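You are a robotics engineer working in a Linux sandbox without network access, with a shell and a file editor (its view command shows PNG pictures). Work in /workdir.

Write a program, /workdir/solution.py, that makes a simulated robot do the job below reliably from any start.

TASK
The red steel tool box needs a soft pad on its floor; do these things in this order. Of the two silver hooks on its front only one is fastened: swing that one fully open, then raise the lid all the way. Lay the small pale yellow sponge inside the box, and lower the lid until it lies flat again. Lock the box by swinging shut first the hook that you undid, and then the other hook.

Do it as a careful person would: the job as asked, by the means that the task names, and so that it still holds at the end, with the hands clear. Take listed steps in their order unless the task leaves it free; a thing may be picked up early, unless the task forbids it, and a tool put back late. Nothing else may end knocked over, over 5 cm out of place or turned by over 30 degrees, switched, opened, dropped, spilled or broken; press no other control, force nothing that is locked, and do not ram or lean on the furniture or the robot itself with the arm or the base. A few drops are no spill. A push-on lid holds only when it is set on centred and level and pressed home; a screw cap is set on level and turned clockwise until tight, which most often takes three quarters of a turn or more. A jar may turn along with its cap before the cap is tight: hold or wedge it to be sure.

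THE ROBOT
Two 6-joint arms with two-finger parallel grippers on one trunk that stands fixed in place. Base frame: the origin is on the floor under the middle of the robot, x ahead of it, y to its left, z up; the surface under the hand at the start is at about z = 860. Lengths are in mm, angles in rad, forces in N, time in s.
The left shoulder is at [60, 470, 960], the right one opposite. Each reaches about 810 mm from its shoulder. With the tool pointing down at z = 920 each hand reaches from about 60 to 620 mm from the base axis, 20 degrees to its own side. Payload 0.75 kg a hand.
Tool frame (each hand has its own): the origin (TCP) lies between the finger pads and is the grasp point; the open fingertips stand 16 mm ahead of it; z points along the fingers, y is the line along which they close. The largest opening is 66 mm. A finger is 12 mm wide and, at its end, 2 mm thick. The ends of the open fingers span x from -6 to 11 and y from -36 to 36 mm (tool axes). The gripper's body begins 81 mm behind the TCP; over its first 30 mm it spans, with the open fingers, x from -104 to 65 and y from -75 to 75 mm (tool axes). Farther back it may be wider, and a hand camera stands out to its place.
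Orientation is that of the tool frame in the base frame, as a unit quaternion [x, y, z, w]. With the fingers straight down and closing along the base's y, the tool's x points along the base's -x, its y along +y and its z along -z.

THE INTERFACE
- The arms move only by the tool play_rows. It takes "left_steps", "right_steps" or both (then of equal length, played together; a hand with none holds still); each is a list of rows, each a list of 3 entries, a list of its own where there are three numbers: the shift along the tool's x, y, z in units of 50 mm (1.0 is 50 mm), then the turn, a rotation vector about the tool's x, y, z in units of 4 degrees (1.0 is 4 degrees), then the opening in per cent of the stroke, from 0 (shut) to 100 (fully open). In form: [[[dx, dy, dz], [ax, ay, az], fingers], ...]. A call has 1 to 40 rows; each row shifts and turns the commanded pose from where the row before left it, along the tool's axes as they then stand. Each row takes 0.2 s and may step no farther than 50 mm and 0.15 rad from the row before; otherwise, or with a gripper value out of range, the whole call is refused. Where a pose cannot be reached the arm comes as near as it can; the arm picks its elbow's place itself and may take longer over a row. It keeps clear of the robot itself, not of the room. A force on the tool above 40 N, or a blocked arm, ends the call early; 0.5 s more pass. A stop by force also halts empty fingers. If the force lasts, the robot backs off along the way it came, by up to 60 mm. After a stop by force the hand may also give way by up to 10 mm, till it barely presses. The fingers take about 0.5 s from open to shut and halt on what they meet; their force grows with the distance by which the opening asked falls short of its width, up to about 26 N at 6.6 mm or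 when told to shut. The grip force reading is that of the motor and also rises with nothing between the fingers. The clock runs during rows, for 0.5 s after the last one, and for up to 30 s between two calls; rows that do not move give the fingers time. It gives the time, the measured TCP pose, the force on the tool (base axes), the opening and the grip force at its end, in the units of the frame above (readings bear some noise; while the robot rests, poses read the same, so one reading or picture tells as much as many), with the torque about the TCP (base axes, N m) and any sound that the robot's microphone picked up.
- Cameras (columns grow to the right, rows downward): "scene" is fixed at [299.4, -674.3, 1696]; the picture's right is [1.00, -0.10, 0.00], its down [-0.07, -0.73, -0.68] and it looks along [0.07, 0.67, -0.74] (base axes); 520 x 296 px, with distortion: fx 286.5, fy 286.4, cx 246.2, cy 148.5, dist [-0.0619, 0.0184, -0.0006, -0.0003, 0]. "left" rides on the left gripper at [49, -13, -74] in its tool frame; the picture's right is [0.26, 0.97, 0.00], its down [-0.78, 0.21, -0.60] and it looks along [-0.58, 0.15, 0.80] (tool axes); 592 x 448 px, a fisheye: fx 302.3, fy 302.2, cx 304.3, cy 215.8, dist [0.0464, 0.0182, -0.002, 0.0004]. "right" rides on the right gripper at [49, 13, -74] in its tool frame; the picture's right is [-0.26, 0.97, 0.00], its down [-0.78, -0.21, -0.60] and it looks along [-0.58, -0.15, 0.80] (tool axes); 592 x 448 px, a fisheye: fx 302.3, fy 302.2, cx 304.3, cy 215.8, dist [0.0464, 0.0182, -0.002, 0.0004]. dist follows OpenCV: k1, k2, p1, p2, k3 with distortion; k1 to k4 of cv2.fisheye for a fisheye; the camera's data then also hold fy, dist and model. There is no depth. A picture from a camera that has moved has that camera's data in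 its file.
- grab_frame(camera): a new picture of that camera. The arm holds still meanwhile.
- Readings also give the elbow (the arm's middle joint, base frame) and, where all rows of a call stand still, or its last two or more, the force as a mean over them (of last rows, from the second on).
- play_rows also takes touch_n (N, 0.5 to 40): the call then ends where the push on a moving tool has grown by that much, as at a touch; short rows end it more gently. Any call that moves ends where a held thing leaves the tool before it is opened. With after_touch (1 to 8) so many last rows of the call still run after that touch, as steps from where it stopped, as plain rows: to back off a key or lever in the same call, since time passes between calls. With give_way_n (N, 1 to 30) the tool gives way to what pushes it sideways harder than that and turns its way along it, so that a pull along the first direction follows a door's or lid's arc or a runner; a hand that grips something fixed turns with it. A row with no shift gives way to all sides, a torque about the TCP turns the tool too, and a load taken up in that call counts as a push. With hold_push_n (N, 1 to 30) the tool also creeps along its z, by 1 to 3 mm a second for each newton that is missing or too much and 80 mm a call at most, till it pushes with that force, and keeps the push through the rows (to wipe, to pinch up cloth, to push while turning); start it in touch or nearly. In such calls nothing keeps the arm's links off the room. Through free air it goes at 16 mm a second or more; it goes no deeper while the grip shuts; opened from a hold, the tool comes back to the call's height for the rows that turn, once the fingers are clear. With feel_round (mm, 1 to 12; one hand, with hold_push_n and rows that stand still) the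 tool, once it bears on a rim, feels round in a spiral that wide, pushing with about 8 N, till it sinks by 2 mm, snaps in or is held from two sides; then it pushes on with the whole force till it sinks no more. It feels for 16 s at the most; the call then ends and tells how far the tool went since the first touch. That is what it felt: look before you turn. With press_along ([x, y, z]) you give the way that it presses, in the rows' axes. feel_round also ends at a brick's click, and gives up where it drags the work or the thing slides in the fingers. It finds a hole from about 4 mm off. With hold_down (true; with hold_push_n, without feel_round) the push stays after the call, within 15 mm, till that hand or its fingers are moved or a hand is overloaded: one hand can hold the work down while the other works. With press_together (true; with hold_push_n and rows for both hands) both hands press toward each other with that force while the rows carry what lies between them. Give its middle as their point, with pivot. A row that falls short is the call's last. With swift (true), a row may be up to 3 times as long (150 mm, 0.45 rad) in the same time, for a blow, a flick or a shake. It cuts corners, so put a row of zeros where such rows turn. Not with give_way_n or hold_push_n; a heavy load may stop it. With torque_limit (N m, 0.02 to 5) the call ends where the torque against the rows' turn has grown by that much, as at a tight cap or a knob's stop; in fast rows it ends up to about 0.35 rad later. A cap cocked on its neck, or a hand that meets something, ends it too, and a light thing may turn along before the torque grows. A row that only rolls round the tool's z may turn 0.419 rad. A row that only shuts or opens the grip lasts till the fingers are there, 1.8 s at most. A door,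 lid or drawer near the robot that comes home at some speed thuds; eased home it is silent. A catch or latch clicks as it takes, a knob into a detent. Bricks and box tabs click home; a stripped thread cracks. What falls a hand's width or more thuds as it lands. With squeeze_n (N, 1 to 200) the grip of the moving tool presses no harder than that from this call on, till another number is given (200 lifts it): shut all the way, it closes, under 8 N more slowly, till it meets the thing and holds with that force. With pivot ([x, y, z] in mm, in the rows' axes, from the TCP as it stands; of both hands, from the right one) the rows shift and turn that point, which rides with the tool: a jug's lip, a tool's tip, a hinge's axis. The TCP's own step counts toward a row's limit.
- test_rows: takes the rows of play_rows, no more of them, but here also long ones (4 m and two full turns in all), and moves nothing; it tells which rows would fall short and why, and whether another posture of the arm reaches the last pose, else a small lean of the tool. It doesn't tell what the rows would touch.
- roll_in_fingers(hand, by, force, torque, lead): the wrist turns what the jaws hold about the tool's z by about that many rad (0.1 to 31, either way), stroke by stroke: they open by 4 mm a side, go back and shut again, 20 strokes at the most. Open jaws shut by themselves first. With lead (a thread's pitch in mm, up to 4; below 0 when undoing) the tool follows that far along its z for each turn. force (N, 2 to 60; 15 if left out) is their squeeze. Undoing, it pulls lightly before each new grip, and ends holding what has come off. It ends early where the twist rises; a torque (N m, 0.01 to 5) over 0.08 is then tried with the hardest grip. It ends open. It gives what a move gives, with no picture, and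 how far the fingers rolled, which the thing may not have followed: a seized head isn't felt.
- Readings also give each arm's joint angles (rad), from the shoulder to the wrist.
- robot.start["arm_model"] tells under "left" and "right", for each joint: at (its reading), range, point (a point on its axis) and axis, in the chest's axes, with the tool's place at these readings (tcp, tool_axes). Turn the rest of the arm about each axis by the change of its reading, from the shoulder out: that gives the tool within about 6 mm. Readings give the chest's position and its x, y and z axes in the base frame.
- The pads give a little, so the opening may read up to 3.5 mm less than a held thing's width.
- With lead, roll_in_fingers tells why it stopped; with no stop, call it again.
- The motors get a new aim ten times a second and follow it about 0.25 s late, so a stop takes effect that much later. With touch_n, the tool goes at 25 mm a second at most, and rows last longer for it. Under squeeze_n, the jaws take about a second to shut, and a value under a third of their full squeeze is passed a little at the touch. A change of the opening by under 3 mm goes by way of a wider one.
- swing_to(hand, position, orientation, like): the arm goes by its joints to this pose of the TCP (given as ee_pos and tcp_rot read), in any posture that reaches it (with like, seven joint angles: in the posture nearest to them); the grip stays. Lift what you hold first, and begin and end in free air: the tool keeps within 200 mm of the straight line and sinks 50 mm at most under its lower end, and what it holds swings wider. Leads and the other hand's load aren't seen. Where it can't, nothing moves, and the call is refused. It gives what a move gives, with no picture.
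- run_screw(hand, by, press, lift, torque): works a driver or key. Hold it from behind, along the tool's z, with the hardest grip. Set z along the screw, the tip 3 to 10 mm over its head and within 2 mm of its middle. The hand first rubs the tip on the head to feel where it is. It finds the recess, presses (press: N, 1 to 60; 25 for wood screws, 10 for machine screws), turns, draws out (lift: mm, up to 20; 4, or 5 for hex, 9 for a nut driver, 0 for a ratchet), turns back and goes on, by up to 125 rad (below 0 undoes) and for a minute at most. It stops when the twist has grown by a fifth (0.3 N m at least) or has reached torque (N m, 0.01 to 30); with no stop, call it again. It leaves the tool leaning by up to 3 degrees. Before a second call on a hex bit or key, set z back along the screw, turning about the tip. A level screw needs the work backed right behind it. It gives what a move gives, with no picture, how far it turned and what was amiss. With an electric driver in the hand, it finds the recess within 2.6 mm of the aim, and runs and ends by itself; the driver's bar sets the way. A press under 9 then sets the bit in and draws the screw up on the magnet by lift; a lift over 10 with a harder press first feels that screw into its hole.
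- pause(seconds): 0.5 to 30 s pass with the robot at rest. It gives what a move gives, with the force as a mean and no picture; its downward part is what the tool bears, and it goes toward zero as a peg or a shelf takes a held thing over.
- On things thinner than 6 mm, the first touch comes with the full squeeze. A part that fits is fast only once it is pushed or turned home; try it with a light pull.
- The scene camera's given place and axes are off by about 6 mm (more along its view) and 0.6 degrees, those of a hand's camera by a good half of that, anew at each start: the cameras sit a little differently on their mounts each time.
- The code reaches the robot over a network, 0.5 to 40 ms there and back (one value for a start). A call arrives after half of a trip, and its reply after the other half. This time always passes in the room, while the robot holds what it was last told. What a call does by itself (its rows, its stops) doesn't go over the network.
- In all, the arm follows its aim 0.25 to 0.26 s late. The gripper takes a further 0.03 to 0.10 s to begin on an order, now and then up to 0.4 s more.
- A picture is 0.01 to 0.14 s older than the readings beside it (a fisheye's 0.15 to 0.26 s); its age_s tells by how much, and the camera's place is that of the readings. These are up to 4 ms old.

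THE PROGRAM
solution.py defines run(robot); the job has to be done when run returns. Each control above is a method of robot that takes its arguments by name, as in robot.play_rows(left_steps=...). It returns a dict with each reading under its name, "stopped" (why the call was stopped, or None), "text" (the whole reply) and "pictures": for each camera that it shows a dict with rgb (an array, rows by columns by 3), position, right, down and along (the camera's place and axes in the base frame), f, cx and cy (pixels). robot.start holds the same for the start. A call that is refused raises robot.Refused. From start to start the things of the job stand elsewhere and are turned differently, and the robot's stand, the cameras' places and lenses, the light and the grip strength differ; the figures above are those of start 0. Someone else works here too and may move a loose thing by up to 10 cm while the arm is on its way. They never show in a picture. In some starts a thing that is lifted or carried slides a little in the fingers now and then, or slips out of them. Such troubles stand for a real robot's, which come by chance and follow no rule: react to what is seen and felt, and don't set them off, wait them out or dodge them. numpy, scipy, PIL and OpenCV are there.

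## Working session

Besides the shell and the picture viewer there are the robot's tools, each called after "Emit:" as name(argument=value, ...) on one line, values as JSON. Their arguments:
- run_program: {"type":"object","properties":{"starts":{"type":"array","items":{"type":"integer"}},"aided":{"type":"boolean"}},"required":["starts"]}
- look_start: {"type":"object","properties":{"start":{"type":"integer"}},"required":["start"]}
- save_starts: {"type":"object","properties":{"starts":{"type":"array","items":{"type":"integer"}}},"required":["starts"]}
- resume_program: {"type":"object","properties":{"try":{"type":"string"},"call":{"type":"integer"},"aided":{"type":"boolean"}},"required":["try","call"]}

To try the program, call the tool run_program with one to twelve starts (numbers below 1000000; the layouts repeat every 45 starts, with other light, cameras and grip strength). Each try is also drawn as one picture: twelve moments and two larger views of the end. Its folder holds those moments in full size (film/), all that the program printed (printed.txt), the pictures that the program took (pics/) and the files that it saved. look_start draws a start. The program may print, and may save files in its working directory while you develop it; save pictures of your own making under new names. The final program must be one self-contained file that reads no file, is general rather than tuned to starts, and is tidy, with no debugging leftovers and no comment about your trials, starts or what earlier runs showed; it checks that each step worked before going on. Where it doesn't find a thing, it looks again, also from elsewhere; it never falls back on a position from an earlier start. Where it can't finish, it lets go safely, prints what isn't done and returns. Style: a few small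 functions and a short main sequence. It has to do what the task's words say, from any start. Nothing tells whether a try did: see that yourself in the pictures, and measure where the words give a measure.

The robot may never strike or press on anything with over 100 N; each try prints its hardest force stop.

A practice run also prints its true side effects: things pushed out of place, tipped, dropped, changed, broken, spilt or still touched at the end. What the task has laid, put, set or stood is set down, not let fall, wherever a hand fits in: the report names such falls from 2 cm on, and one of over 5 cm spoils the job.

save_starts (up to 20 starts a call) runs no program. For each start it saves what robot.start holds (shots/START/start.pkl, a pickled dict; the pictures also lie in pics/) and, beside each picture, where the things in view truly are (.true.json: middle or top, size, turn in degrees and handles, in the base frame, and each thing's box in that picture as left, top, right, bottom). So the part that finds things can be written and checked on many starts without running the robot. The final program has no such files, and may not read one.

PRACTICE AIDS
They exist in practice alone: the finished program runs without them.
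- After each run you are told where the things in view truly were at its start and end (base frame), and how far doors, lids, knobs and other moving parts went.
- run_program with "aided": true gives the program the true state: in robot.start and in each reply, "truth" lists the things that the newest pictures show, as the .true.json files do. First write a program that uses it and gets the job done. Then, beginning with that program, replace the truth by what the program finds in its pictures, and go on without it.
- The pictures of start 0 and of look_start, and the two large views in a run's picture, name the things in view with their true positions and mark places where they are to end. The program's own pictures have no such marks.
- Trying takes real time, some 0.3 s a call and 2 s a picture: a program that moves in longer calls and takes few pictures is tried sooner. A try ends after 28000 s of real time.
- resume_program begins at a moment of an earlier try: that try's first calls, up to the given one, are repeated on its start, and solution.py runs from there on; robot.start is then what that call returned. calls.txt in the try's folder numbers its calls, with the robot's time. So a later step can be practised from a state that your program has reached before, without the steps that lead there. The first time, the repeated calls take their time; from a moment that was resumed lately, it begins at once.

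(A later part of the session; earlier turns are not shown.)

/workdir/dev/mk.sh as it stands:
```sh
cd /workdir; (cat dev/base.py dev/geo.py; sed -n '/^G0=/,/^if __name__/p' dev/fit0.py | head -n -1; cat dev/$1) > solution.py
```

```bash
cd /workdir && cat mk.sh && cat src/1_geometry.py src/2_*.py
```

```text
# mk.sh [v|q|final]: v = verbose debug, q = debug without per-look lines, final = clean
cd /workdir
if [ "$1" = final ]; then cat src/*.py | grep -v '#DBG$' > solution.py
else (cat src/*.py dev/dbg.py; [ "$1" = v ] && echo VERBOSE=True || echo VERBOSE=False) > solution.py; fi
python3 -c "import ast;ast.parse(open('solution.py').read())"; wc -l solution.py
"""Unhook and open the red tool box, lay the sponge inside, close the box and hook it again.

Every contact is aimed by fitting a model of the box to a hand camera's picture. Where a part of the
box is out of the arms' reach, the box is slid closer by its handle and put back at the end.
Lengths are in mm and angles in degrees; poses are 4x4 matrices, or arrays of them.
"""
import itertools
from collections import namedtuple
from contextlib import suppress

import cv2
import numpy as np
from numpy.linalg import inv, norm
from scipy.ndimage import map_coordinates
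from scipy.optimize import least_squares, minimize
from scipy.spatial import ConvexHull
from scipy.spatial.distance import cdist
from scipy.spatial.transform import Rotation

TABLE = 860


class Trouble(Exception):
    """A step did not have the effect that it should have."""


# ---------------------------------------------------------------- geometry

def shift(*xyz):
    """Translation by a vector, or by three coordinates."""
    v = np.asarray(xyz[0]) if len(xyz) == 1 else np.stack(np.broadcast_arrays(*xyz), -1)
    T = np.tile(np.eye(4), v.shape[:-1] + (1, 1))
    T[..., :3, 3] = v
    return T


def turn(axis, degrees):
    i, j = {"x": (1, 2), "y": (2, 0), "z": (0, 1)}[axis]
    a = np.radians(degrees)
    T = np.tile(np.eye(4), np.shape(a) + (1, 1))
    T[..., i, i], T[..., i, j], T[..., j, i], T[..., j, j] = np.cos(a), -np.sin(a), np.sin(a), np.cos(a)
    return T


def pose(rotation, position=(0, 0, 0)):
    T = shift(position)
    T[..., :3, :3] = rotation
    return T


def spin(degrees):
    """Rotation matrix of a rotation vector."""
    return Rotation.from_rotvec(degrees, degrees=True).as_matrix()


def spin_of(T):
    return Rotation.from_matrix(T[..., :3, :3]).as_rotvec(degrees=True)


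def apply(T, points):
    return np.asarray(points, float) @ np.swapaxes(T[..., :3, :3], -1, -2) + T[..., None, :3, 3]


def unit(v):
    return v / (norm(v, axis=-1, keepdims=True) + 1e-12)


def angle(y, x):
    return np.degrees(np.arctan2(y, x))


def on_table(x, y, yaw):
    return shift(x, y, TABLE) @ turn("z", yaw)


def flat(T):
    """The x, y and yaw of a pose."""
    return np.array([T[0, 3], T[1, 3], angle(T[1, 0], T[0, 0])])


def combinations(*values):
    """Every combination of the values, as one column for each argument."""
    return np.array(list(itertools.product(*values)), float).T[..., None]


class Solid:
    """A convex solid, with the colour that it has in pictures."""

    def __init__(self, points, colour=None):
        hull = ConvexHull(points)
        self.points, self.colour = hull.points[hull.vertices], colour
        self.planes = np.unique(hull.equations.round(5), axis=0)

    def gap(self, points):
        return (points @ self.planes[:, :3].T + self.planes[:, 3]).max(-1)

    def ray_lengths(self, eye, rays):
        slopes = rays @ self.planes[:, :3].T
        lengths = -(self.planes[:, :3] @ eye + self.planes[:, 3]) / np.where(abs(slopes) < 1e-9, 1e-9, slopes)
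        entry = np.where(slopes < 0, lengths, 0).max(1)
        return np.where(entry < np.where(slopes >= 0, lengths, np.inf).min(1), entry, np.inf)

    def outline(self, eye, spacing):
        """Points along the outline as seen from the eye, and the outline's direction there."""
        gaps = self.planes[:, :3] @ eye + self.planes[:, 3]
        if gaps.max() < 1:
            return np.zeros((0, 3)), np.zeros((0, 3))
        ahead, sights = -self.planes[gaps.argmax(), :3], self.points - eye
        ring = self.points[ConvexHull(sights @ across(ahead).T / (sights @ ahead)[:, None]).vertices]
        sides = np.roll(ring, -1, 0) - ring
        counts = (norm(sides, axis=1) / spacing + 0.7).astype(int)
        side = np.repeat(np.arange(len(ring)), counts)
        along = np.concatenate([(np.arange(n) + 0.5) / max(n, 1) for n in counts])
        return ring[side] + sides[side] * along[:, None], unit(sides[side])


def across(direction):
    first = unit(np.cross(direction, [0.3, 0.5, 0.8]))
    return np.array([first, np.cross(unit(direction), first)])


def block(x, y, z, colour=None, rounding=0):
    signs = np.array(list(itertools.product((-1, 1), repeat=3)))
    corners = np.array(list(itertools.product(x, y, z))) - rounding * signs
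    return Solid(np.concatenate([corners + rounding * signs * unit(d) for d in signs[1:] + 1]), colour)


def rod(start, end, radius, colour):
    t = np.arange(12) * np.pi / 6
    ring = radius * np.column_stack([np.cos(t), np.sin(t)]) @ across(np.subtract(end, start))
    return Solid(np.concatenate([ring + start, ring + end]), colour)


# ---------------------------------------------------------------- the things
# Box frame: origin under the middle of the box, x from its left hook to its right one, y to its back.

LID_OPEN, HOOK_OPEN, BOX_GYRATION = 105, 60, 110
HOOK_X, HOOK_Z, PIN_Y, PIN_Z, HANDLE_Z = (-120, 120), 85, -114.3, 140.8, 200.5
DISC = rod((0, -109, 0), (0, -103.2, 0), 12, "metal")
HOOK = [block((5.6, 13), (-109, -103.2), (0, 67.4), "unknown"),
        block((-12, 13), (-109, -103.2), (60.6, 68.4), "unknown"),
        block((7.5, 11), (-125, -109), (44, 63), "unknown")]
SHELL = block((-200, 200), (-100, 100), (0, 167), "red", 6)
BODY = block((-200, 200), (-100, 100), (0, 122), "red", 6)
LID = block((-200, 200), (-100, 100), (118, 167), "red", 6)
LID_FITTINGS = ([rod((-48, 0, HANDLE_Z), (48, 0, HANDLE_Z), 4.3, "chrome")]
                + [block((x - 13, x + 13), (-9, 9), (167, 209), "unknown") for x in (-60, 60)]
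                + [rod((x, -115.2, PIN_Z), (x, -113.4, PIN_Z), 5.9, "metal") for x in HOOK_X]
                + [rod((x, -114, PIN_Z), (x, -100, PIN_Z), 3.3, "metal") for x in HOOK_X])
SPONGE = block((-32.5, 32.5), (-22.5, 22.5), (0, 28), "yellow", 5)


def lid_frame(degrees):
    return shift(0, 102, 120) @ turn("x", -np.asarray(degrees)) @ shift(0, -102, -120)


def hook_frame(index, degrees):
    return shift(HOOK_X[index], 0, HOOK_Z) @ turn("y", degrees)


class Box:
    """What is known of the box; a hook whose angle is not known has None."""

    def __init__(self, place, lid, hooks):
        self.pose, self.lid, self.hooks = place, lid, hooks

    def parts(self):
        lid = lid_frame(self.lid)
        parts = [(BODY, np.eye(4)), (LID, lid)] if self.lid else [(SHELL, lid)]
        parts += [(solid, lid) for solid in LID_FITTINGS]
        for index, degrees in enumerate(self.hooks):
            solids = [DISC] if degrees is None else [DISC] + HOOK
            parts += [(solid, hook_frame(index, degrees or 0)) for solid in solids]
        return parts


# ---------------------------------------------------------------- the hand, in the tool frame

STROKE = 66
FINGER = [Solid([(-2, -1.5, 17), (11, -1.5, 17), (11, 3, 17), (-2, 3, 17), (-28, 0, -60), (-28, 32, -60),
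                 (-10, -1, -10), (19, -1, -25), (19, 19, -25), (25, 0, -60), (25, 32, -60)], "unknown"),
          Solid([(x, y, z) for x, z in ((18, -33), (26, -42), (31, -50), (31, -58), (26, -85), (-25, -85), (-22, -40))
                 for y in (0, 34)], "unknown")]
FINGER_EDGES = [((-0.57, -0.33, 15.15), (-17.52, 4.1, -35), 14), ((1.4, -0.33, 15.15), (5.3, -0.33, 15.15), 4),
                ((9.53, 1.3, 14), (16.75, 15.1, -20), 14)]
FINGERTIP_SKIN = np.array(  # of the shut fingers, from the middle of their end, with a margin
    [(u * (7 + 0.27 * d) - 0.06 * d, v * (2.8 + 0.39 * d), -d)
     for d in range(22) for u in (-1, 0, 1) for v in (-1, 0, 1) if u or v])
HAND_BALLS = np.array(  # x, y, z, radius: the finger roots, the rail, the two cameras and the wrist
    [(x, y, -50, 4) for x in (-14, 18) for y in (-18, 18)] + [(x, y, -22, 0) for x in (-9, 13) for y in (-12, 12)]
    + [(x, y, -95, 15) for x in (-15, 10) for y in np.linspace(-62, 62, 6)]
    + [(52, -13, -80, 14), (52, 13, -80, 14), (-88, 0, -120, 28), (-50, 0, -120, 18)]
    + [(-5, 0, z, 36) for z in (-140, -170, -200)], float)


def finger_frames(opening):
    return [np.diag([1, side, 1, 1.0]) @ shift(0, opening / 2, 0) for side in (1, -1)]


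def camera_mount(side):
    axes = [[0.256 * side, -0.7753, -0.5773], [0.9667, 0.2055 * side, 0.1527 * side], [0, -0.5971, 0.8022]]
    return pose(Rotation.from_matrix(axes).as_matrix(), (49, -13 * side, -74))
```

```bash
cd /workdir && cat src/3_vision.py
```

```text
# ---------------------------------------------------------------- pictures

class View:
    """A picture, the pose of its camera, and the fingers that stand in it."""

    def __init__(self, picture, camera=None, fingers=()):
        self.picture, self.fingers = picture, list(fingers)
        axes = np.column_stack([picture["right"], picture["down"], picture["along"]])
        self.camera = pose(Rotation.from_matrix(axes).as_matrix(), picture["position"]) if camera is None else camera
        self.fisheye = picture["model"] == "fisheye"
        self.lens = [*picture["dist"][:4 if self.fisheye else 2][::-1], 1]
        self.focal, self.centre = [picture["f"], picture["fy"]], [picture["cx"], picture["cy"]]
        self.rgb = cv2.GaussianBlur(picture["rgb"].astype(np.float32), (0, 0), 0.6)
        red, green, blue = cv2.split(self.rgb)
        self.redness = (red - green - abs(green - blue)) / (red + 20)
        self.yellowness = (green - blue - 0.5 * abs(red - green)) / (green + 20)

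    def project(self, points):
        """Pixels of points that are given in the camera's frame."""
        radius = norm(points[..., :2], axis=-1, keepdims=True) + 1e-9
        t = np.arctan2(radius, points[..., 2:])
        t = t if self.fisheye else np.tan(np.minimum(t, 1))
        return points[..., :2] / radius * t * np.polyval(self.lens, t * t) * self.focal + self.centre

    def rays(self, pixels):
        xy = (pixels - self.centre) / self.focal
        radius = t = norm(xy, axis=-1, keepdims=True) + 1e-9
        for _ in range(6):
            t = radius / np.polyval(self.lens, t * t)
        t = t if self.fisheye else np.arctan(t)
        return np.concatenate([xy / radius * np.sin(t), np.cos(t)], -1)

    def pixels(self, points):
        return self.project(apply(inv(self.camera), points))

    def on_plane(self, pixels, height):
        rays = self.rays(pixels) @ self.camera[:3, :3].T
        return self.camera[:3, 3] + rays * (height - self.camera[2, 3]) / np.minimum(rays[..., 2:], -1e-3)

    def shows(self, pixels):
        """Which pixels lie in the picture and clear of the fingers."""
        shown = (pixels > 4).all(-1) & (pixels < np.array(self.rgb.shape[1::-1]) - 5).all(-1)
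        if self.fingers:
            shown &= (first_hits(self.fingers, self.rays(pixels.reshape(-1, 2))) < 0).reshape(shown.shape)
        return shown

    def normals(self, points, directions):
        tangents = unit(self.project(points + 0.1 * directions) - self.project(points))
        return tangents[:, ::-1] * [1, -1]


def sample(image, pixels):
    return map_coordinates(image, [pixels[..., 1], pixels[..., 0]], order=1, mode="nearest")


def first_hits(parts, rays):
    """For each ray from the camera, the index of the part that it meets first, or -1."""
    lengths = np.array([solid.ray_lengths(inv(T)[:3, 3], rays @ T[:3, :3]) for solid, T in parts])
    return np.where(np.isfinite(lengths.min(0)), lengths.argmin(0), -1)


def find_steps(image, fine_image, pixels, normals, reach):
    """Where the image drops along each normal, and by how much; the fine image places the drop exactly."""
    offsets = np.arange(-reach - 2, reach + 2.1, 0.5)
    line = pixels[:, None] + offsets[:, None] * normals[:, None]
    coarse, fine, offsets = sample(image, line), sample(fine_image, line), offsets[3:-3]
    drops, slopes = coarse[:, :-6] - coarse[:, 6:], fine[:, 2:-4] - fine[:, 4:-2]
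    best = np.argmax(np.minimum(drops, 0.3) * (1 - 0.5 * (offsets / reach) ** 2) + 0.2 * drops, 1)
    near = np.clip(best[:, None] + np.arange(-4, 5), 0, len(offsets) - 1)
    weights = np.maximum(np.take_along_axis(slopes, near, 1), 1e-3) ** 2
    found = pixels + normals * np.average(offsets[near], 1, weights)[:, None]
    return found, drops[np.arange(len(best)), best]


def fit_edges(view, edges, images, least_step, frame, spread, reaches):
    """The motion that lays a model's edges on the picture's, and which edges then agree.

    The spread tells how far the model is likely to be shifted along the frame's axes and turned about them.
    """
    def motion(x):
        return frame @ pose(spin(x[3:]), x[:3]) @ inv(frame)

    def misses(x):
        return ((view.project(apply(motion(x), points)) - found) * normals).sum(1)

    x, stiffness, agree = np.zeros(6), np.array(spread) ** -2.0, np.zeros(0, bool)
    for reach in reaches:
        points, normals = edges(motion(x), reach)
        if len(points) < 10:
            continue
        found, steps = find_steps(*images, view.project(points), normals, reach)
        points, scale = apply(inv(motion(x)), points), max(reach / 4, 0.8)
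        for _ in range(4):
            miss = misses(x)
            slopes = np.array([misses(x + 0.01 * e) - miss for e in np.eye(6)]) / 0.01
            weighted = slopes * (steps > least_step) / (2 * scale + 2 * miss ** 2 / scale)
            x = x - np.linalg.solve(weighted @ slopes.T + np.diag(stiffness), weighted @ miss + stiffness * x)
        agree = (steps > least_step) & (abs(misses(x)) < 1.5)
    return motion(x), agree


def fit_mount(view, mount):
    """The true place of a hand camera, from the edges of the open fingers in its picture."""
    def edges(motion, _):
        points, normals = [], []
        for frame, (start, end, count) in itertools.product(finger_frames(STROKE), FINGER_EDGES):
            T, line = motion @ inv(mount) @ frame, np.linspace(start, end, count + 1)[1:]
            inner = np.column_stack([np.full(count, 3), np.ones(count), np.minimum(line[:, 2] - 3, 12)])
            line, inner = apply(T, line), apply(T, inner)
            normal = view.normals(line, unit(line[-1] - line[0]))
            outward = ((view.project(line) - view.project(inner)) * normal).sum(1, keepdims=True)
            points, normals = points + [line], normals + [normal * np.sign(outward)]
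        return np.concatenate(points), np.concatenate(normals)

    grey = view.rgb.mean(2)
    motion, agree = fit_edges(view, edges, (-0.3 * np.log(grey + 25), -grey), 0.09,
                              np.eye(4), (3, 3, 3, 0.2, 0.2, 0.2), (25, 15, 8, 5, 3, 3))
    return mount @ inv(motion) if agree.mean() > 0.5 else mount


def fit_box(view, box, frame, spread, reaches):
    """The pose of the box near the one expected, and which of its visible edges agree with the picture."""
    expected = inv(view.camera) @ box.pose

    def edges(motion, reach):
        parts = [(solid, motion @ expected @ T) for solid, T in box.parts()]
        outlines = [(i, T, *solid.outline(inv(T)[:3, 3], 6 if solid.colour == "red" else 2))
                    for i, (solid, T) in enumerate(parts) if solid.colour != "unknown"]
        owners = np.concatenate([np.full(len(p), i) for i, _, p, _ in outlines])
        points = np.concatenate([apply(T, p) for _, T, p, _ in outlines])
        normals = view.normals(points, np.concatenate([d @ T[:3, :3].T for _, T, _, d in outlines]))
        pixels, scene = view.project(points), parts + view.fingers
        colours = np.array([solid.colour for solid, _ in scene] + ["none"])
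        inner, rim, beside, outer = [first_hits(scene, view.rays(pixels + d * normals)) for d in (-2, -0.3, 0.3, 2)]
        red = colours[owners] == "red"
        backdrop = np.where(red, "none", "red")
        clean = ((rim == owners) & (colours[inner] == colours[owners]) & (colours[beside] == backdrop)
                 & (colours[outer] == backdrop) & view.shows(pixels))
        handle = colours[owners] == "chrome"
        near_handle = (cdist(pixels, pixels[handle & (rim == owners)]) < min(reach, 20)).any(1)
        upward = (motion @ expected @ lid_frame(box.lid))[:3, 2]
        mirrors_lid = handle & (unit(view.rays(pixels + normals) - view.rays(pixels)) @ upward < -0.2)
        clean &= np.where(red, ~near_handle, ~mirrors_lid & (reach < 10))
        return points[clean], (normals * np.where(red, 1, -1)[:, None])[clean]

    images = np.minimum(view.redness, 0.27), view.rgb[..., 0] - view.rgb[..., 1]
    motion, agree = fit_edges(view, edges, images, 0.12, inv(view.camera) @ frame, spread, reaches)
    return view.camera @ motion @ expected, agree


def blobs(mask, least_area):
    """The convex outlines of a mask's patches, the largest first, each with its pixels."""
    count, labels, stats, _ = cv2.connectedComponentsWithStats(
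        cv2.morphologyEx(mask.astype(np.uint8), cv2.MORPH_OPEN, np.ones((3, 3), np.uint8)))
    for label in sorted(range(1, count), key=lambda i: -stats[i, cv2.CC_STAT_AREA]):
        if stats[label, cv2.CC_STAT_AREA] >= least_area:
            pixels = np.argwhere(labels == label)[:, ::-1].astype(np.float32)
            borders = np.concatenate([pixels + d for d in np.float32([[0.5, 0], [-0.5, 0], [0, 0.5], [0, -0.5]])])
            yield cv2.convexHull(borders), pixels


def match_outline(view, points, outline, yaws=(0, 60, 120)):
    """The pose, at about the table's height, in which a thing has this outline, and how well it fills it (0 to 1)."""
    def place(x):
        return shift(0, 0, x[3]) @ on_table(*x[:3])

    def fill(x):
        hull = cv2.convexHull(view.pixels(apply(place(x), points)).astype(np.float32))
        shared = cv2.intersectConvexConvex(hull, outline)[0]
        return shared / (cv2.contourArea(hull) + cv2.contourArea(outline) - shared)

    def search(yaw):
        simplex = [*middle[:2], yaw, 0] + np.diag([0, 15, 15, 15, 10])[:, 1:]
        options = {"initial_simplex": simplex, "xatol": 0.5, "fatol": 0.01}
        return minimize(lambda x: (x[3] / 80) ** 2 - fill(x), simplex[0], method="Nelder-Mead", options=options).x

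    middle = view.on_plane((outline.min(0) + outline.max(0)) / 2, TABLE + points[:, 2].mean())[0]
    best = max(map(search, yaws), key=fill)
    return place(best), fill(best)


def find_box(view, lid, yaws):
    """A rough pose of the box with its lid at this angle, and how sure that is."""
    points = np.concatenate([BODY.points, apply(lid_frame(lid), LID.points)])
    patches = list(blobs(view.redness > 0.2, 60))
    outlines = [cv2.convexHull(np.concatenate([p[0] for p in patches[:n]])) for n in (1, 2)[:len(patches)]]
    return max((match_outline(view, points, o, yaws) for o in outlines), key=lambda m: m[1], default=(None, 0))


def find_sponge(views):
    """The pose of the patch that is most like the sponge, or None if none is like it."""
    matches = [(None, 0.62)]
    for view, least in itertools.product(views, (0.09, 0.13)):
        for outline, pixels in blobs(view.yellowness > least, 30):
            middle = view.on_plane(pixels.mean(0), TABLE + 14)
            distance = norm(middle - view.camera[:3, 3])
            size = np.sqrt(len(pixels)) * distance / view.focal[0]
            if 35 < size < 90 and norm(middle[:2]) < 800 and view.shows(outline[:, 0]).all():
                place, fill = match_outline(view, SPONGE.points, outline)
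                shades = sample(view.rgb[..., 1], pixels)
                pallor = np.percentile(shades, 40) / np.percentile(view.rgb[..., 1], 80)
                solidity = len(pixels) / cv2.contourArea(outline)
                matches.append((place, fill * solidity * min(pallor / 1.2, 1)))
    print('sponge', max([m[1] for m in matches[1:]], default=0), [(flat(m[0]).round(), round(m[0][2,3]-TABLE)) for m in matches[1:] if m[1] == max(k[1] for k in matches[1:])]) #DBG
    return max(matches, key=lambda match: match[1])[0]


def yellow_area(view, box):
    """The area of the box's floor that looks yellow, in square mm."""
    floor = combinations(range(-190, 191, 5), range(-90, 91, 5), [20])[..., 0].T
    pixels = view.pixels(apply(box.pose, floor))
    return 25 * (view.shows(pixels) & (sample(view.yellowness, pixels) > 0.07)).sum()


def metal_share(view, box, points):
    """For each set of points in the box's frame, the share that does not look red."""
    pixels = view.pixels(apply(box.pose, points))
    shown = view.shows(pixels)
    metal = np.clip((0.3 - sample(view.redness, pixels)) / 0.15, 0, 1)
    return (metal * shown).sum(-1) / np.maximum(shown.sum(-1), 0.6 * shown.shape[-1])


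def front_evidence(views, box):
    """Positive where the hooks' discs are seen on what is taken for the front, negative where they are missing."""
    discs = np.array([(x + dx, -108, HOOK_Z + dz) for x in HOOK_X for dx in (-6, 0, 6) for dz in (-6, 0, 6)])
    evidence = 0
    for view, disc in itertools.product(views, np.split(discs, 2)):
        facing = -unit(apply(inv(box.pose), [view.camera[:3, 3]])[0] - disc[4])[1]
        contrast = metal_share(view, box, disc) - metal_share(view, box, disc - [28, 0, 0])
        evidence += max(facing - 0.1, 0) * view.shows(view.pixels(apply(box.pose, disc))).mean() * (contrast - 0.35)
    return evidence


def hook_angle(view, box, index):
    """The angle at which the hook's outline stands out best from the red around it, or None."""
    def contrast(degrees):
        T = inv(view.camera) @ box.pose @ hook_frame(index, degrees)
        points, directions = map(np.concatenate, zip(*[solid.outline(inv(T)[:3, 3], 2) for solid in HOOK]))
        points = apply(T, points)
        pixels, normals = view.project(points), view.normals(points, directions @ T[:3, :3].T)
        inner, outer = pixels - 1.5 * normals, pixels + 1.5 * normals
        free = first_hits([(solid, T) for solid in (DISC, *HOOK)], view.rays(outer)) < 0
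        shown = free & view.shows(inner) & view.shows(outer)
        drops = np.clip(2 - 2 * sample(red, inner) / sample(red, outer), -1, 1)
        return drops[shown].sum() / max(shown.sum(), 0.6 * free.sum())

    red = np.maximum(view.rgb[..., 0] - view.rgb[..., 1], 0) + 10
    angles = np.arange(-6, HOOK_OPEN + 7)
    contrasts = np.array([contrast(degrees) for degrees in angles])
    if contrasts.max() < 0.3:
        return None
    return np.average(angles, weights=np.maximum(contrasts - 0.85 * contrasts.max(), 0))


def table_edge(views, box):
    """The x of the table's near edge: the first long straight step in colour between the box and the robot."""
    xs = np.arange(apply(box.pose, SHELL.points)[:, 0].min(), 100, -3)
    grid = np.stack(np.broadcast_arrays(xs[:, None], box.pose[1, 3] + np.arange(-500, 500, 10), TABLE), -1)
    strengths = []
    for view in views:
        pixels = view.pixels(grid)
        shown = view.shows(pixels) & (sample(view.redness, pixels) < 0.2)
        shades = np.stack([np.log(sample(channel, pixels) + 20) for channel in cv2.split(view.rgb)], -1)
        steps, valid = shades[4:] - shades[:-4], shown[4:] & shown[:-4]
        strengths.append([norm(np.median(s[v], 0)) if v.sum() > 20 else 0 for s, v in zip(steps, valid)])
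    strengths = np.sort(strengths, 0)[-2]
    print('edge',[(int(x),round(float(v),2)) for x,v in zip(xs[2:-2],strengths) if v>0.1][::2]) #DBG
    if strengths.max() < 0.15:
        raise Trouble("the table's edge was not seen")
    return xs[2:-2][np.argmax(strengths > max(0.15, strengths.max() / 2))] - 5
```

```bash
cd /workdir && cat src/4_arm.py src/5_plans.py
```

```text
# ---------------------------------------------------------------- the arms

UPPER_ARM, FOREARM, HAND_LENGTH = 305.9, 300, 199.7
JOINT_LOW, JOINT_HIGH = np.array([[-175, -92, 0, -175, 0, -175], [175, 81, 166, 175, 126, 175]])
JOINT_STEPS = np.array([3, 2.5, 3, 6, 5, 7])
ERROR_SPREAD = np.array([1, 1, 1, 3, 2, 2, 8, 8, 4])


def links(side, joints):
    """Frames at the elbow, the wrist and the tool; side is 1 for the left arm and -1 for the right one."""
    waist, shoulder, elbow, roll, pitch, twist = np.moveaxis(joints, -1, 0)
    E = shift(60, 470 * side, 960) @ turn("z", waist) @ turn("y", shoulder) @ shift(0, 0, UPPER_ARM)
    W = E @ turn("y", elbow) @ shift(0, 0, FOREARM)
    return E, W, W @ turn("z", roll) @ turn("y", pitch) @ turn("z", twist) @ shift(0, 0, HAND_LENGTH)


def joints_for(side, tool):
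    """The joint angles for a pose of the tool, and the wrist's distance from the shoulder."""
    x, y, z = np.moveaxis(tool[..., :3, 3] - HAND_LENGTH * tool[..., :3, 2] - [60, 470 * side, 960], -1, 0)
    reach = norm([x, y, z], axis=0)
    bend = np.arccos(np.clip((reach ** 2 - UPPER_ARM ** 2 - FOREARM ** 2) / (2 * UPPER_ARM * FOREARM), -1, 1))
    shoulder = angle(np.hypot(x, y), z) - angle(FOREARM * np.sin(bend), UPPER_ARM + FOREARM * np.cos(bend))
    hand = turn("y", -shoulder - np.degrees(bend)) @ turn("z", -angle(y, x)) @ tool
    return np.stack([angle(y, x), shoulder, np.degrees(bend), angle(hand[..., 1, 2], hand[..., 0, 2]),
                     angle(norm(hand[..., :2, 2], axis=-1), hand[..., 2, 2]),
                     angle(hand[..., 2, 1], -hand[..., 2, 0])], -1), reach


def softness(side, joints):
    """How far each joint sags under the arm's weight, and how far friction holds it back."""
    level = turn("z", -joints[0])
    upper, fore, hand = [(level @ T)[:2, 2] for T in links(side, joints)]
    load, twist = 0.89 * upper[0] + 0.32 * fore[0] + 0.23 * hand[0], -0.54 * fore[0] * hand[1]
    sag = [0, 0.43 + load, 0.21 + 0.14 * fore[0] + 0.12 * hand[0], twist, -0.03, 0]
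    return np.array(sag), np.array([0.16, 0.65 + 0.6 * abs(load), 0.4, 0.1 + 0.5 * abs(twist), 0.15, 0.15])


def between(start, end, step, turn_step):
    """Poses on the straight way from start to end, no more than a step apart."""
    rotation, offset = spin_of(inv(start) @ end), end[:3, 3] - start[:3, 3]
    count = int(max(norm(offset) / step, norm(rotation) / turn_step)) + 1
    t = np.arange(1, count + 1)[:, None] / count
    return pose(start[:3, :3] @ spin(t * rotation), start[:3, 3] + t * offset)


def eased(postures):
    """The same way, begun and ended slowly."""
    count = len(postures) + 3
    speeds = np.minimum(np.minimum(np.arange(count) + 1.5, np.arange(count, 0, -1)), 5)
    stations = np.cumsum(speeds) / speeds.sum() * (len(postures) - 1)
    return np.array([np.interp(stations, range(len(postures)), joint) for joint in postures.T]).T


class Arm:
    """One arm. Its joints and its stand are a little off from the readings; pictures teach it by how much."""

    def __init__(self, robot, name):
        self.robot, self.name, self.side = robot, name, 1 if name == "left" else -1
        self.errors, self.sightings = np.zeros(9), []
        self.mount, self.opening = fit_mount(View(robot.start["pictures"][name]), camera_mount(self.side)), STROKE
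        self.note(robot.start)
        self.aim, self.heading = None, np.zeros(6)
        self.lookout = self.rest = shift(190, 380 * self.side, 1270) @ turn("z", -45 * self.side) @ turn("y", 152)
        x, y, _ = robot.start["pictures"]["scene"]["position"]
        if x < 200 and y * self.side > 0:  # the scene camera looks over this arm's shoulder
            self.rest = shift(260, 690 * self.side, 1240) @ turn("z", 48 * self.side) @ turn("y", 170)

    def note(self, reply):
        rotation = Rotation.from_quat(reply[self.name + "_tcp_rot"]).as_matrix()
        self.joints = joints_for(self.side, pose(rotation, reply[self.name + "_ee_pos"]))[0]
        self.width = reply[self.name + "_gripper_width"]

    def true_pose(self, joints, errors):
        return shift(errors[6:]) @ links(self.side, joints + errors[:6])[2]

    def postures(self, poses):
        """The joint readings with which the hand is truly at these poses."""
        return joints_for(self.side, shift(-self.errors[6:]) @ poses)[0] - self.errors[:6]

    @property
    def pose(self):
        return self.true_pose(self.joints, self.errors)

    def learn(self, seen):
        """Choose the errors that put the hand where it is seen now, and near where it was seen in other postures."""
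        def misses(errors):
            gaps = inv(poses) @ self.true_pose(joints, errors)
            return np.append(weights * np.hstack([gaps[:, :3, 3] / 3, spin_of(gaps) / 0.5]), errors / ERROR_SPREAD)

        self.sightings = [s for s in self.sightings if abs(s[0] - self.joints).max() > 12] + [(self.joints, seen)]
        joints, poses = map(np.array, zip(*self.sightings))
        weights = np.c_[[1] * (len(poses) - 1) + [20]]
        self.errors = least_squares(misses, self.errors).x

    def view(self):
        picture = self.robot.grab_frame(camera=self.name)["pictures"][self.name]
        fingers = [(solid, inv(self.mount) @ T) for T in finger_frames(self.width) for solid in FINGER]
        return View(picture, self.pose @ self.mount, fingers)

    def take_aim(self):
        """Make the commanded pose a known one, since rows count from it."""
        if self.aim is None:
            self.heading = np.zeros(6)
            self.aim = links(self.side, self.joints - softness(self.side, self.joints)[0])[2]
            position, orientation = self.aim[:3, 3].tolist(), Rotation.from_matrix(self.aim[:3, :3]).as_quat().tolist()
            try:
                self.note(self.robot.swing_to(hand=self.name, position=position, orientation=orientation))
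            except self.robot.Refused:
                self.aim = links(self.side, self.joints)[2]
        return self.aim

    def play(self, aims, **options):
        """Send the aims as rows, and one more that stands still."""
        for first in range(0, len(aims), 39):
            part = np.array([self.aim, *aims[first:first + 39]])
            steps = inv(part[:-1]) @ part[1:]
            rows = [[(step[:3, 3] / 50).tolist(), (spin_of(step) / 4).tolist(), 100 * self.opening / STROKE]
                    for step in [*steps, np.eye(4)]]
            reply = self.robot.play_rows(**{self.name + "_steps": rows}, **options)
            self.note(reply)
            self.aim = None if reply["stopped"] else part[-1]
            if reply["stopped"]:
                raise Trouble(f"the {self.name} arm was stopped: {reply['stopped']}")

    def follow(self, postures):
        """Go through the postures, aiming each joint beyond its sag and its friction."""
        aims, last = [self.take_aim()], self.joints
        start = self.joints #DBG
        for joints in eased(np.array([last, *postures])):
            self.heading, last = np.clip(self.heading + (joints - last) / 0.08, -1, 1), joints
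            sag, friction = softness(self.side, joints)
            aim = links(self.side, np.clip(joints - sag + friction * self.heading, JOINT_LOW, JOINT_HIGH))[2]
            aims += list(between(aims[-1], aim, 45, 8))
        self.play(aims[1:])
        dbg_follow(self, start, joints) #DBG
        if abs(self.joints - last).max() > 8:
            self.aim = None
            raise Trouble(f"the {self.name} arm did not get to where it was sent")

    def move(self, poses, steps=8):
        """Go through the poses in straight lines, by a step a row; each line may have its own step."""
        poses = np.concatenate([[self.pose], np.reshape(poses, (-1, 4, 4))])
        lines = zip(poses, poses[1:], np.broadcast_to(steps, len(poses) - 1))
        way = np.concatenate([between(start, end, step, min(step / 3, 4)) for start, end, step in lines])
        self.follow(self.postures(way))

    def travel(self, goal, height):
        """Go to a pose by the joints, above a height: a long arm draws its shoulder back, a folded one lifts."""
        line, rise = np.linspace(self.joints, self.postures(goal), 12), np.arange(0, 60, 2)
        folded = np.clip((line[:, 2:3] - 70) / 40, 0, 1)
        drawn_back = line[:, None] - (rise * (1 - folded))[..., None] * np.eye(6)[1]
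        raised = shift(0, 0, 5 * rise * folded) @ links(self.side, drawn_back)[2]
        lowest = apply(raised, [*HAND_BALLS[:, :3], (0, 0, 0)])[..., 2].min(-1) - 20
        raised = raised[np.arange(12), np.minimum(lowest, height).argmax(1)]
        route = [line[0], *joints_for(self.side, raised)[0], line[-1]]
        self.follow(np.concatenate([np.linspace(a, b, int(abs((b - a) / JOINT_STEPS).max()) + 2)[1:]
                                    for a, b in zip(route, route[1:])]))

    def grip(self, opening, force=200):
        if opening != self.opening:
            self.opening = opening
            self.play([self.take_aim()] * (8 if force < 200 else 2), squeeze_n=force)
        return self.width


# ---------------------------------------------------------------- plans
# A plan offers many paths of the tool in the box's frame, each from a pose clear of the work and back to one.

Plan = namedtuple("Plan", "paths dislike lid")
FLOOR, STRAIN_LIMIT = 4, 4
MISPLACEMENTS = np.array([(8, 8, 2), (8, -8, -2)])  # x, y, yaw by which a slid box may miss its station
DOWN = turn("y", 180)
WALLS = [block((x - 2, x + 2), (-100, 100), (0, 120)) for x in (-198, 198)] + [
    block((-200, 200), (y - 2, y + 2), (0, 120)) for y in (-98, 98)]
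LID_OBSTACLES = [block((-200, 200), (-100, 100), (118, 167)), block((-66, 66), (-3, 3), (160, 203))]


def make_plan(work, dislike, lid, stand_off):
    before, after = shift(0, 0, -np.broadcast_to(stand_off, 2))
    paths = np.concatenate([work[:, :1] @ before, work, work[:, -1:] @ after], 1)
    return Plan(paths, dislike.ravel(), np.pad(np.broadcast_to(lid, work.shape[1]), 1, "edge"))


def hook_plan(index, goal, attempt=0):
    """The shut fingertips push the hook's tab round its arc; on opening they first pass in front of the pin."""
    if goal == HOOK_OPEN:
        sense, angles = 1, np.linspace(-25, goal + 4 + 2 * attempt, 10)
        depth = np.interp(angles, (24, 36), (-120.3 + attempt, -114))
    else:
        sense, angles, depth = -1, np.linspace(HOOK_OPEN + 14, goal - 7 - 3 * attempt, 10), -112
    shut, opened, outward, roll = combinations(
        (-20, 0, 15, 30, 45), (-20, 0, 15, 25, 35), (6, 10, 15, 22, 35, 50, 65), range(-45, 46, 15))
    along = shut + (opened - shut) * np.clip(angles / HOOK_OPEN, 0, 1)
    hand = turn("y", along) @ turn("x", outward) @ turn("z", 90 + roll) @ DOWN
    skin = apply(turn("y", -angles) @ hand, FINGERTIP_SKIN)
    z = 50 + 5 * np.maximum(sense * np.sin(np.radians(along - angles)), 0)
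    heights = skin[..., 2] + z[..., None]
    y = depth - np.where(heights < 66, skin[..., 1], -99).max(-1)
    at_tab = (skin[..., 1] + y[..., None] > -125) & (abs(heights - 53.5) < 9.5)
    x = 9.25 - sense * (1.75 + np.where(at_tab, sense * skin[..., 0], 0).max(-1))
    tips = hook_frame(index, angles) @ shift(x, y, z) @ turn("y", -angles)
    dislike = np.square([roll / 120, (shut - opened) / 100, (opened - 20) / 100, (outward - 40) / 150]).sum(0)
    return make_plan(tips @ hand @ shift(-4.4, 0, -15.2), dislike, 0, 80)


def handle_grip(about, along, flip):
    return turn("x", about) @ turn("y", along) @ turn("z", flip) @ DOWN @ shift(-2.5, 0, -2)


def slide_plan(offset):
    about, along, flip = combinations(range(-50, 51, 10), range(-50, 51, 10), (0, 180))
    grip = shift(offset, 0, HANDLE_Z) @ handle_grip(about, along, flip)
    return make_plan(np.repeat(grip, 2, 1), (about ** 2 + along ** 2) / 150 ** 2, 0, (110, 60))


def lid_plan(start, goal):
    """The handle, or a pin of the lid, is pinched so that it can swivel between the fingers."""
    angles = np.linspace(start, goal, 15)
    share = angles / LID_OPEN

    def carried(x, y, z):
        return shift((lid_frame(angles) @ shift(x, y, z))[..., :3, 3])

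    shut, raised, along, flip = combinations((-40, -25, -10), (-55, -65, -75), (-45, -30, -15, 0, 15, 30, 45), (0, 180))
    by_handle = carried(0 * flip, 0, HANDLE_Z) @ handle_grip(shut + (raised - shut) * share, along, flip)
    x, shut, raised = combinations(HOOK_X, (45, 60), (50, 60, 70))
    by_pin = (carried(x, PIN_Y, PIN_Z) @ turn("x", shut + (raised - shut) * share) @ turn("z", 90) @ DOWN
              @ shift(-2, 0, -10.5))
    dislike = np.concatenate([(along / 150) ** 2, ((raised - shut) / 80) ** 2])
    return make_plan(np.concatenate([by_handle, by_pin]), dislike, angles, 55)


def sponge_plan(sponge):
    """The sponge, at this pose in the box's frame, is gripped across its width and set down level."""
    lean, flip, x, swivel = combinations(range(-48, 49, 12), (0, 180), range(-100, 101, 25), range(-100, 101, 20))
    grip = shift(0, 0, 18) @ turn("y", lean) @ turn("z", flip) @ DOWN @ shift(-3, 0, -5)
    pick, lay = sponge @ grip, shift(x, 0, FLOOR) @ turn("z", angle(sponge[1, 0], sponge[0, 0]) + swivel) @ grip
    above_pick, above_lay = [shift(0, 0, 110) @ T @ shift(0, 0, -50) for T in (pick, lay)]
    way = [pick, halfway(pick, above_pick), above_pick, halfway(above_pick, above_lay), above_lay,
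           halfway(lay, above_lay), lay, halfway(lay, above_lay), above_lay]
    dislike = (lean / 120) ** 2 + (x / 400) ** 2 + (swivel / 300) ** 2
    return make_plan(np.concatenate(way, 1), dislike, LID_OPEN, (70, 0))


def halfway(first, second):
    return pose(first[..., :3, :3], (first[..., :3, 3] + second[..., :3, 3]) / 2)


def crowding(points, radii, lid, wanted):
    """How far balls in the box's frame fall short of the gap wanted to the box and the table."""
    on_lid = apply(inv(lid_frame(lid)), points)
    gaps = [solid.gap(points) for solid in WALLS] + [solid.gap(on_lid) for solid in LID_OBSTACLES] + [points[..., 2]]
    return (np.maximum(1 - (np.min(gaps, 0) - radii) / wanted, 0) ** 2).max(1).sum(-1) * 2


def strains(side, place, plan):
    """How hard each path is for an arm, with the box at this place: 0 is easy, and about 1 is awkward."""
    joints, reach = joints_for(side, place @ plan.paths)
    margins = np.minimum(joints - JOINT_LOW - [0, 0, 0, 0, 14, 0], JOINT_HIGH - joints).min(1)
    strain = (plan.dislike + (np.maximum(reach.max(1) - 500, 0) / 78) ** 2 + 99 * (reach.max(1) > 592)
              + (np.maximum(1 - margins / 14, 0) ** 2).sum(-1) * 1.5
              + 99 * (abs(np.diff(joints, axis=1)).max((1, 2)) > 100))
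    able = strain < 5
    elbow, wrist, _ = [(inv(place) @ T)[..., None, :3, 3] for T in links(side, joints[able])]
    forearm = wrist + (elbow - wrist) * np.linspace(0.2, 1, 5)[:, None]
    strain[able] += (crowding(apply(plan.paths[able], HAND_BALLS[:, :3]), HAND_BALLS[:, 3], plan.lid, 13)
                     + crowding(forearm, 35, plan.lid, 30))
    return strain


def easiest(place, plan):
    """The least strain of any path, with that arm's side and the path."""
    table = np.array([strains(side, place, plan) for side in (1, -1)])
    arm, path = np.unravel_index(table.argmin(), table.shape)
    return table.min(), (1, -1)[arm], plan.paths[path]


def clearance(place, sponge):
    """How far the sponge's middle lies from the box at this place; below 0 it is inside."""
    return SHELL.gap(apply(inv(place) @ sponge, [(0, 0, 14)]))[..., 0]


def clear_track(home, sponge, edge, swivel):
    """Corners (x, y, yaw) of the way along which the box may slide: past the sponge, to the table's edge, along it."""
    x, y, yaw = home
    near, away = min(edge + 105, x), np.sign(y - sponge[1, 3])
    for aside in y + away * np.r_[0, 25:200:10]:
        corners = np.array([home, (x, aside, yaw), (near, aside, yaw + swivel),
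                            (near - 20, away * max(away * aside, 310), yaw + swivel)])
        if clearance(on_table(*np.linspace(corners[1], corners[2], 8).T), sponge).min() > 65:
            break
    return corners


def point_on(track, station):
    return np.array([np.interp(station, range(len(track)), column) for column in track.T])


def choose_stations(track, hook_plans, sponge):
    """The strain with the best stations on the track, the one for the hooks and the one for the lid and sponge."""
    stations = np.r_[0, 1.25:2:0.25, 2:3.01:0.125]
    points = np.array([point_on(track, station) for station in stations])
    hooks, lid = np.full((2, len(stations)), np.inf)
    for i, point in enumerate(points):
        if SHELL.gap(apply(inv(on_table(*point)), [(60, y, 900) for y in (-470, 470)])).min() > 125:
            places = on_table(*(point + MISPLACEMENTS).T)
            hooks[i] = max(easiest(place, plan)[0] for place in places for plan in hook_plans)
            lid[i] = max(easiest(place, plan)[0] for place in places
                         for plan in (lid_plan(0, LID_OPEN), sponge_plan(inv(place) @ sponge)))
    gaps = norm(points[:, None, :2] - points[:, :2], axis=-1)
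    effort = 0.15 * (gaps > 0) + gaps / 1500
    total = (hooks + effort[0] / 2)[:, None] + (lid + effort[0] / 2) + effort
    i, j = np.unravel_index(total.argmin(), total.shape)
    return max(hooks[i], lid[j]), stations[i], stations[j]
```

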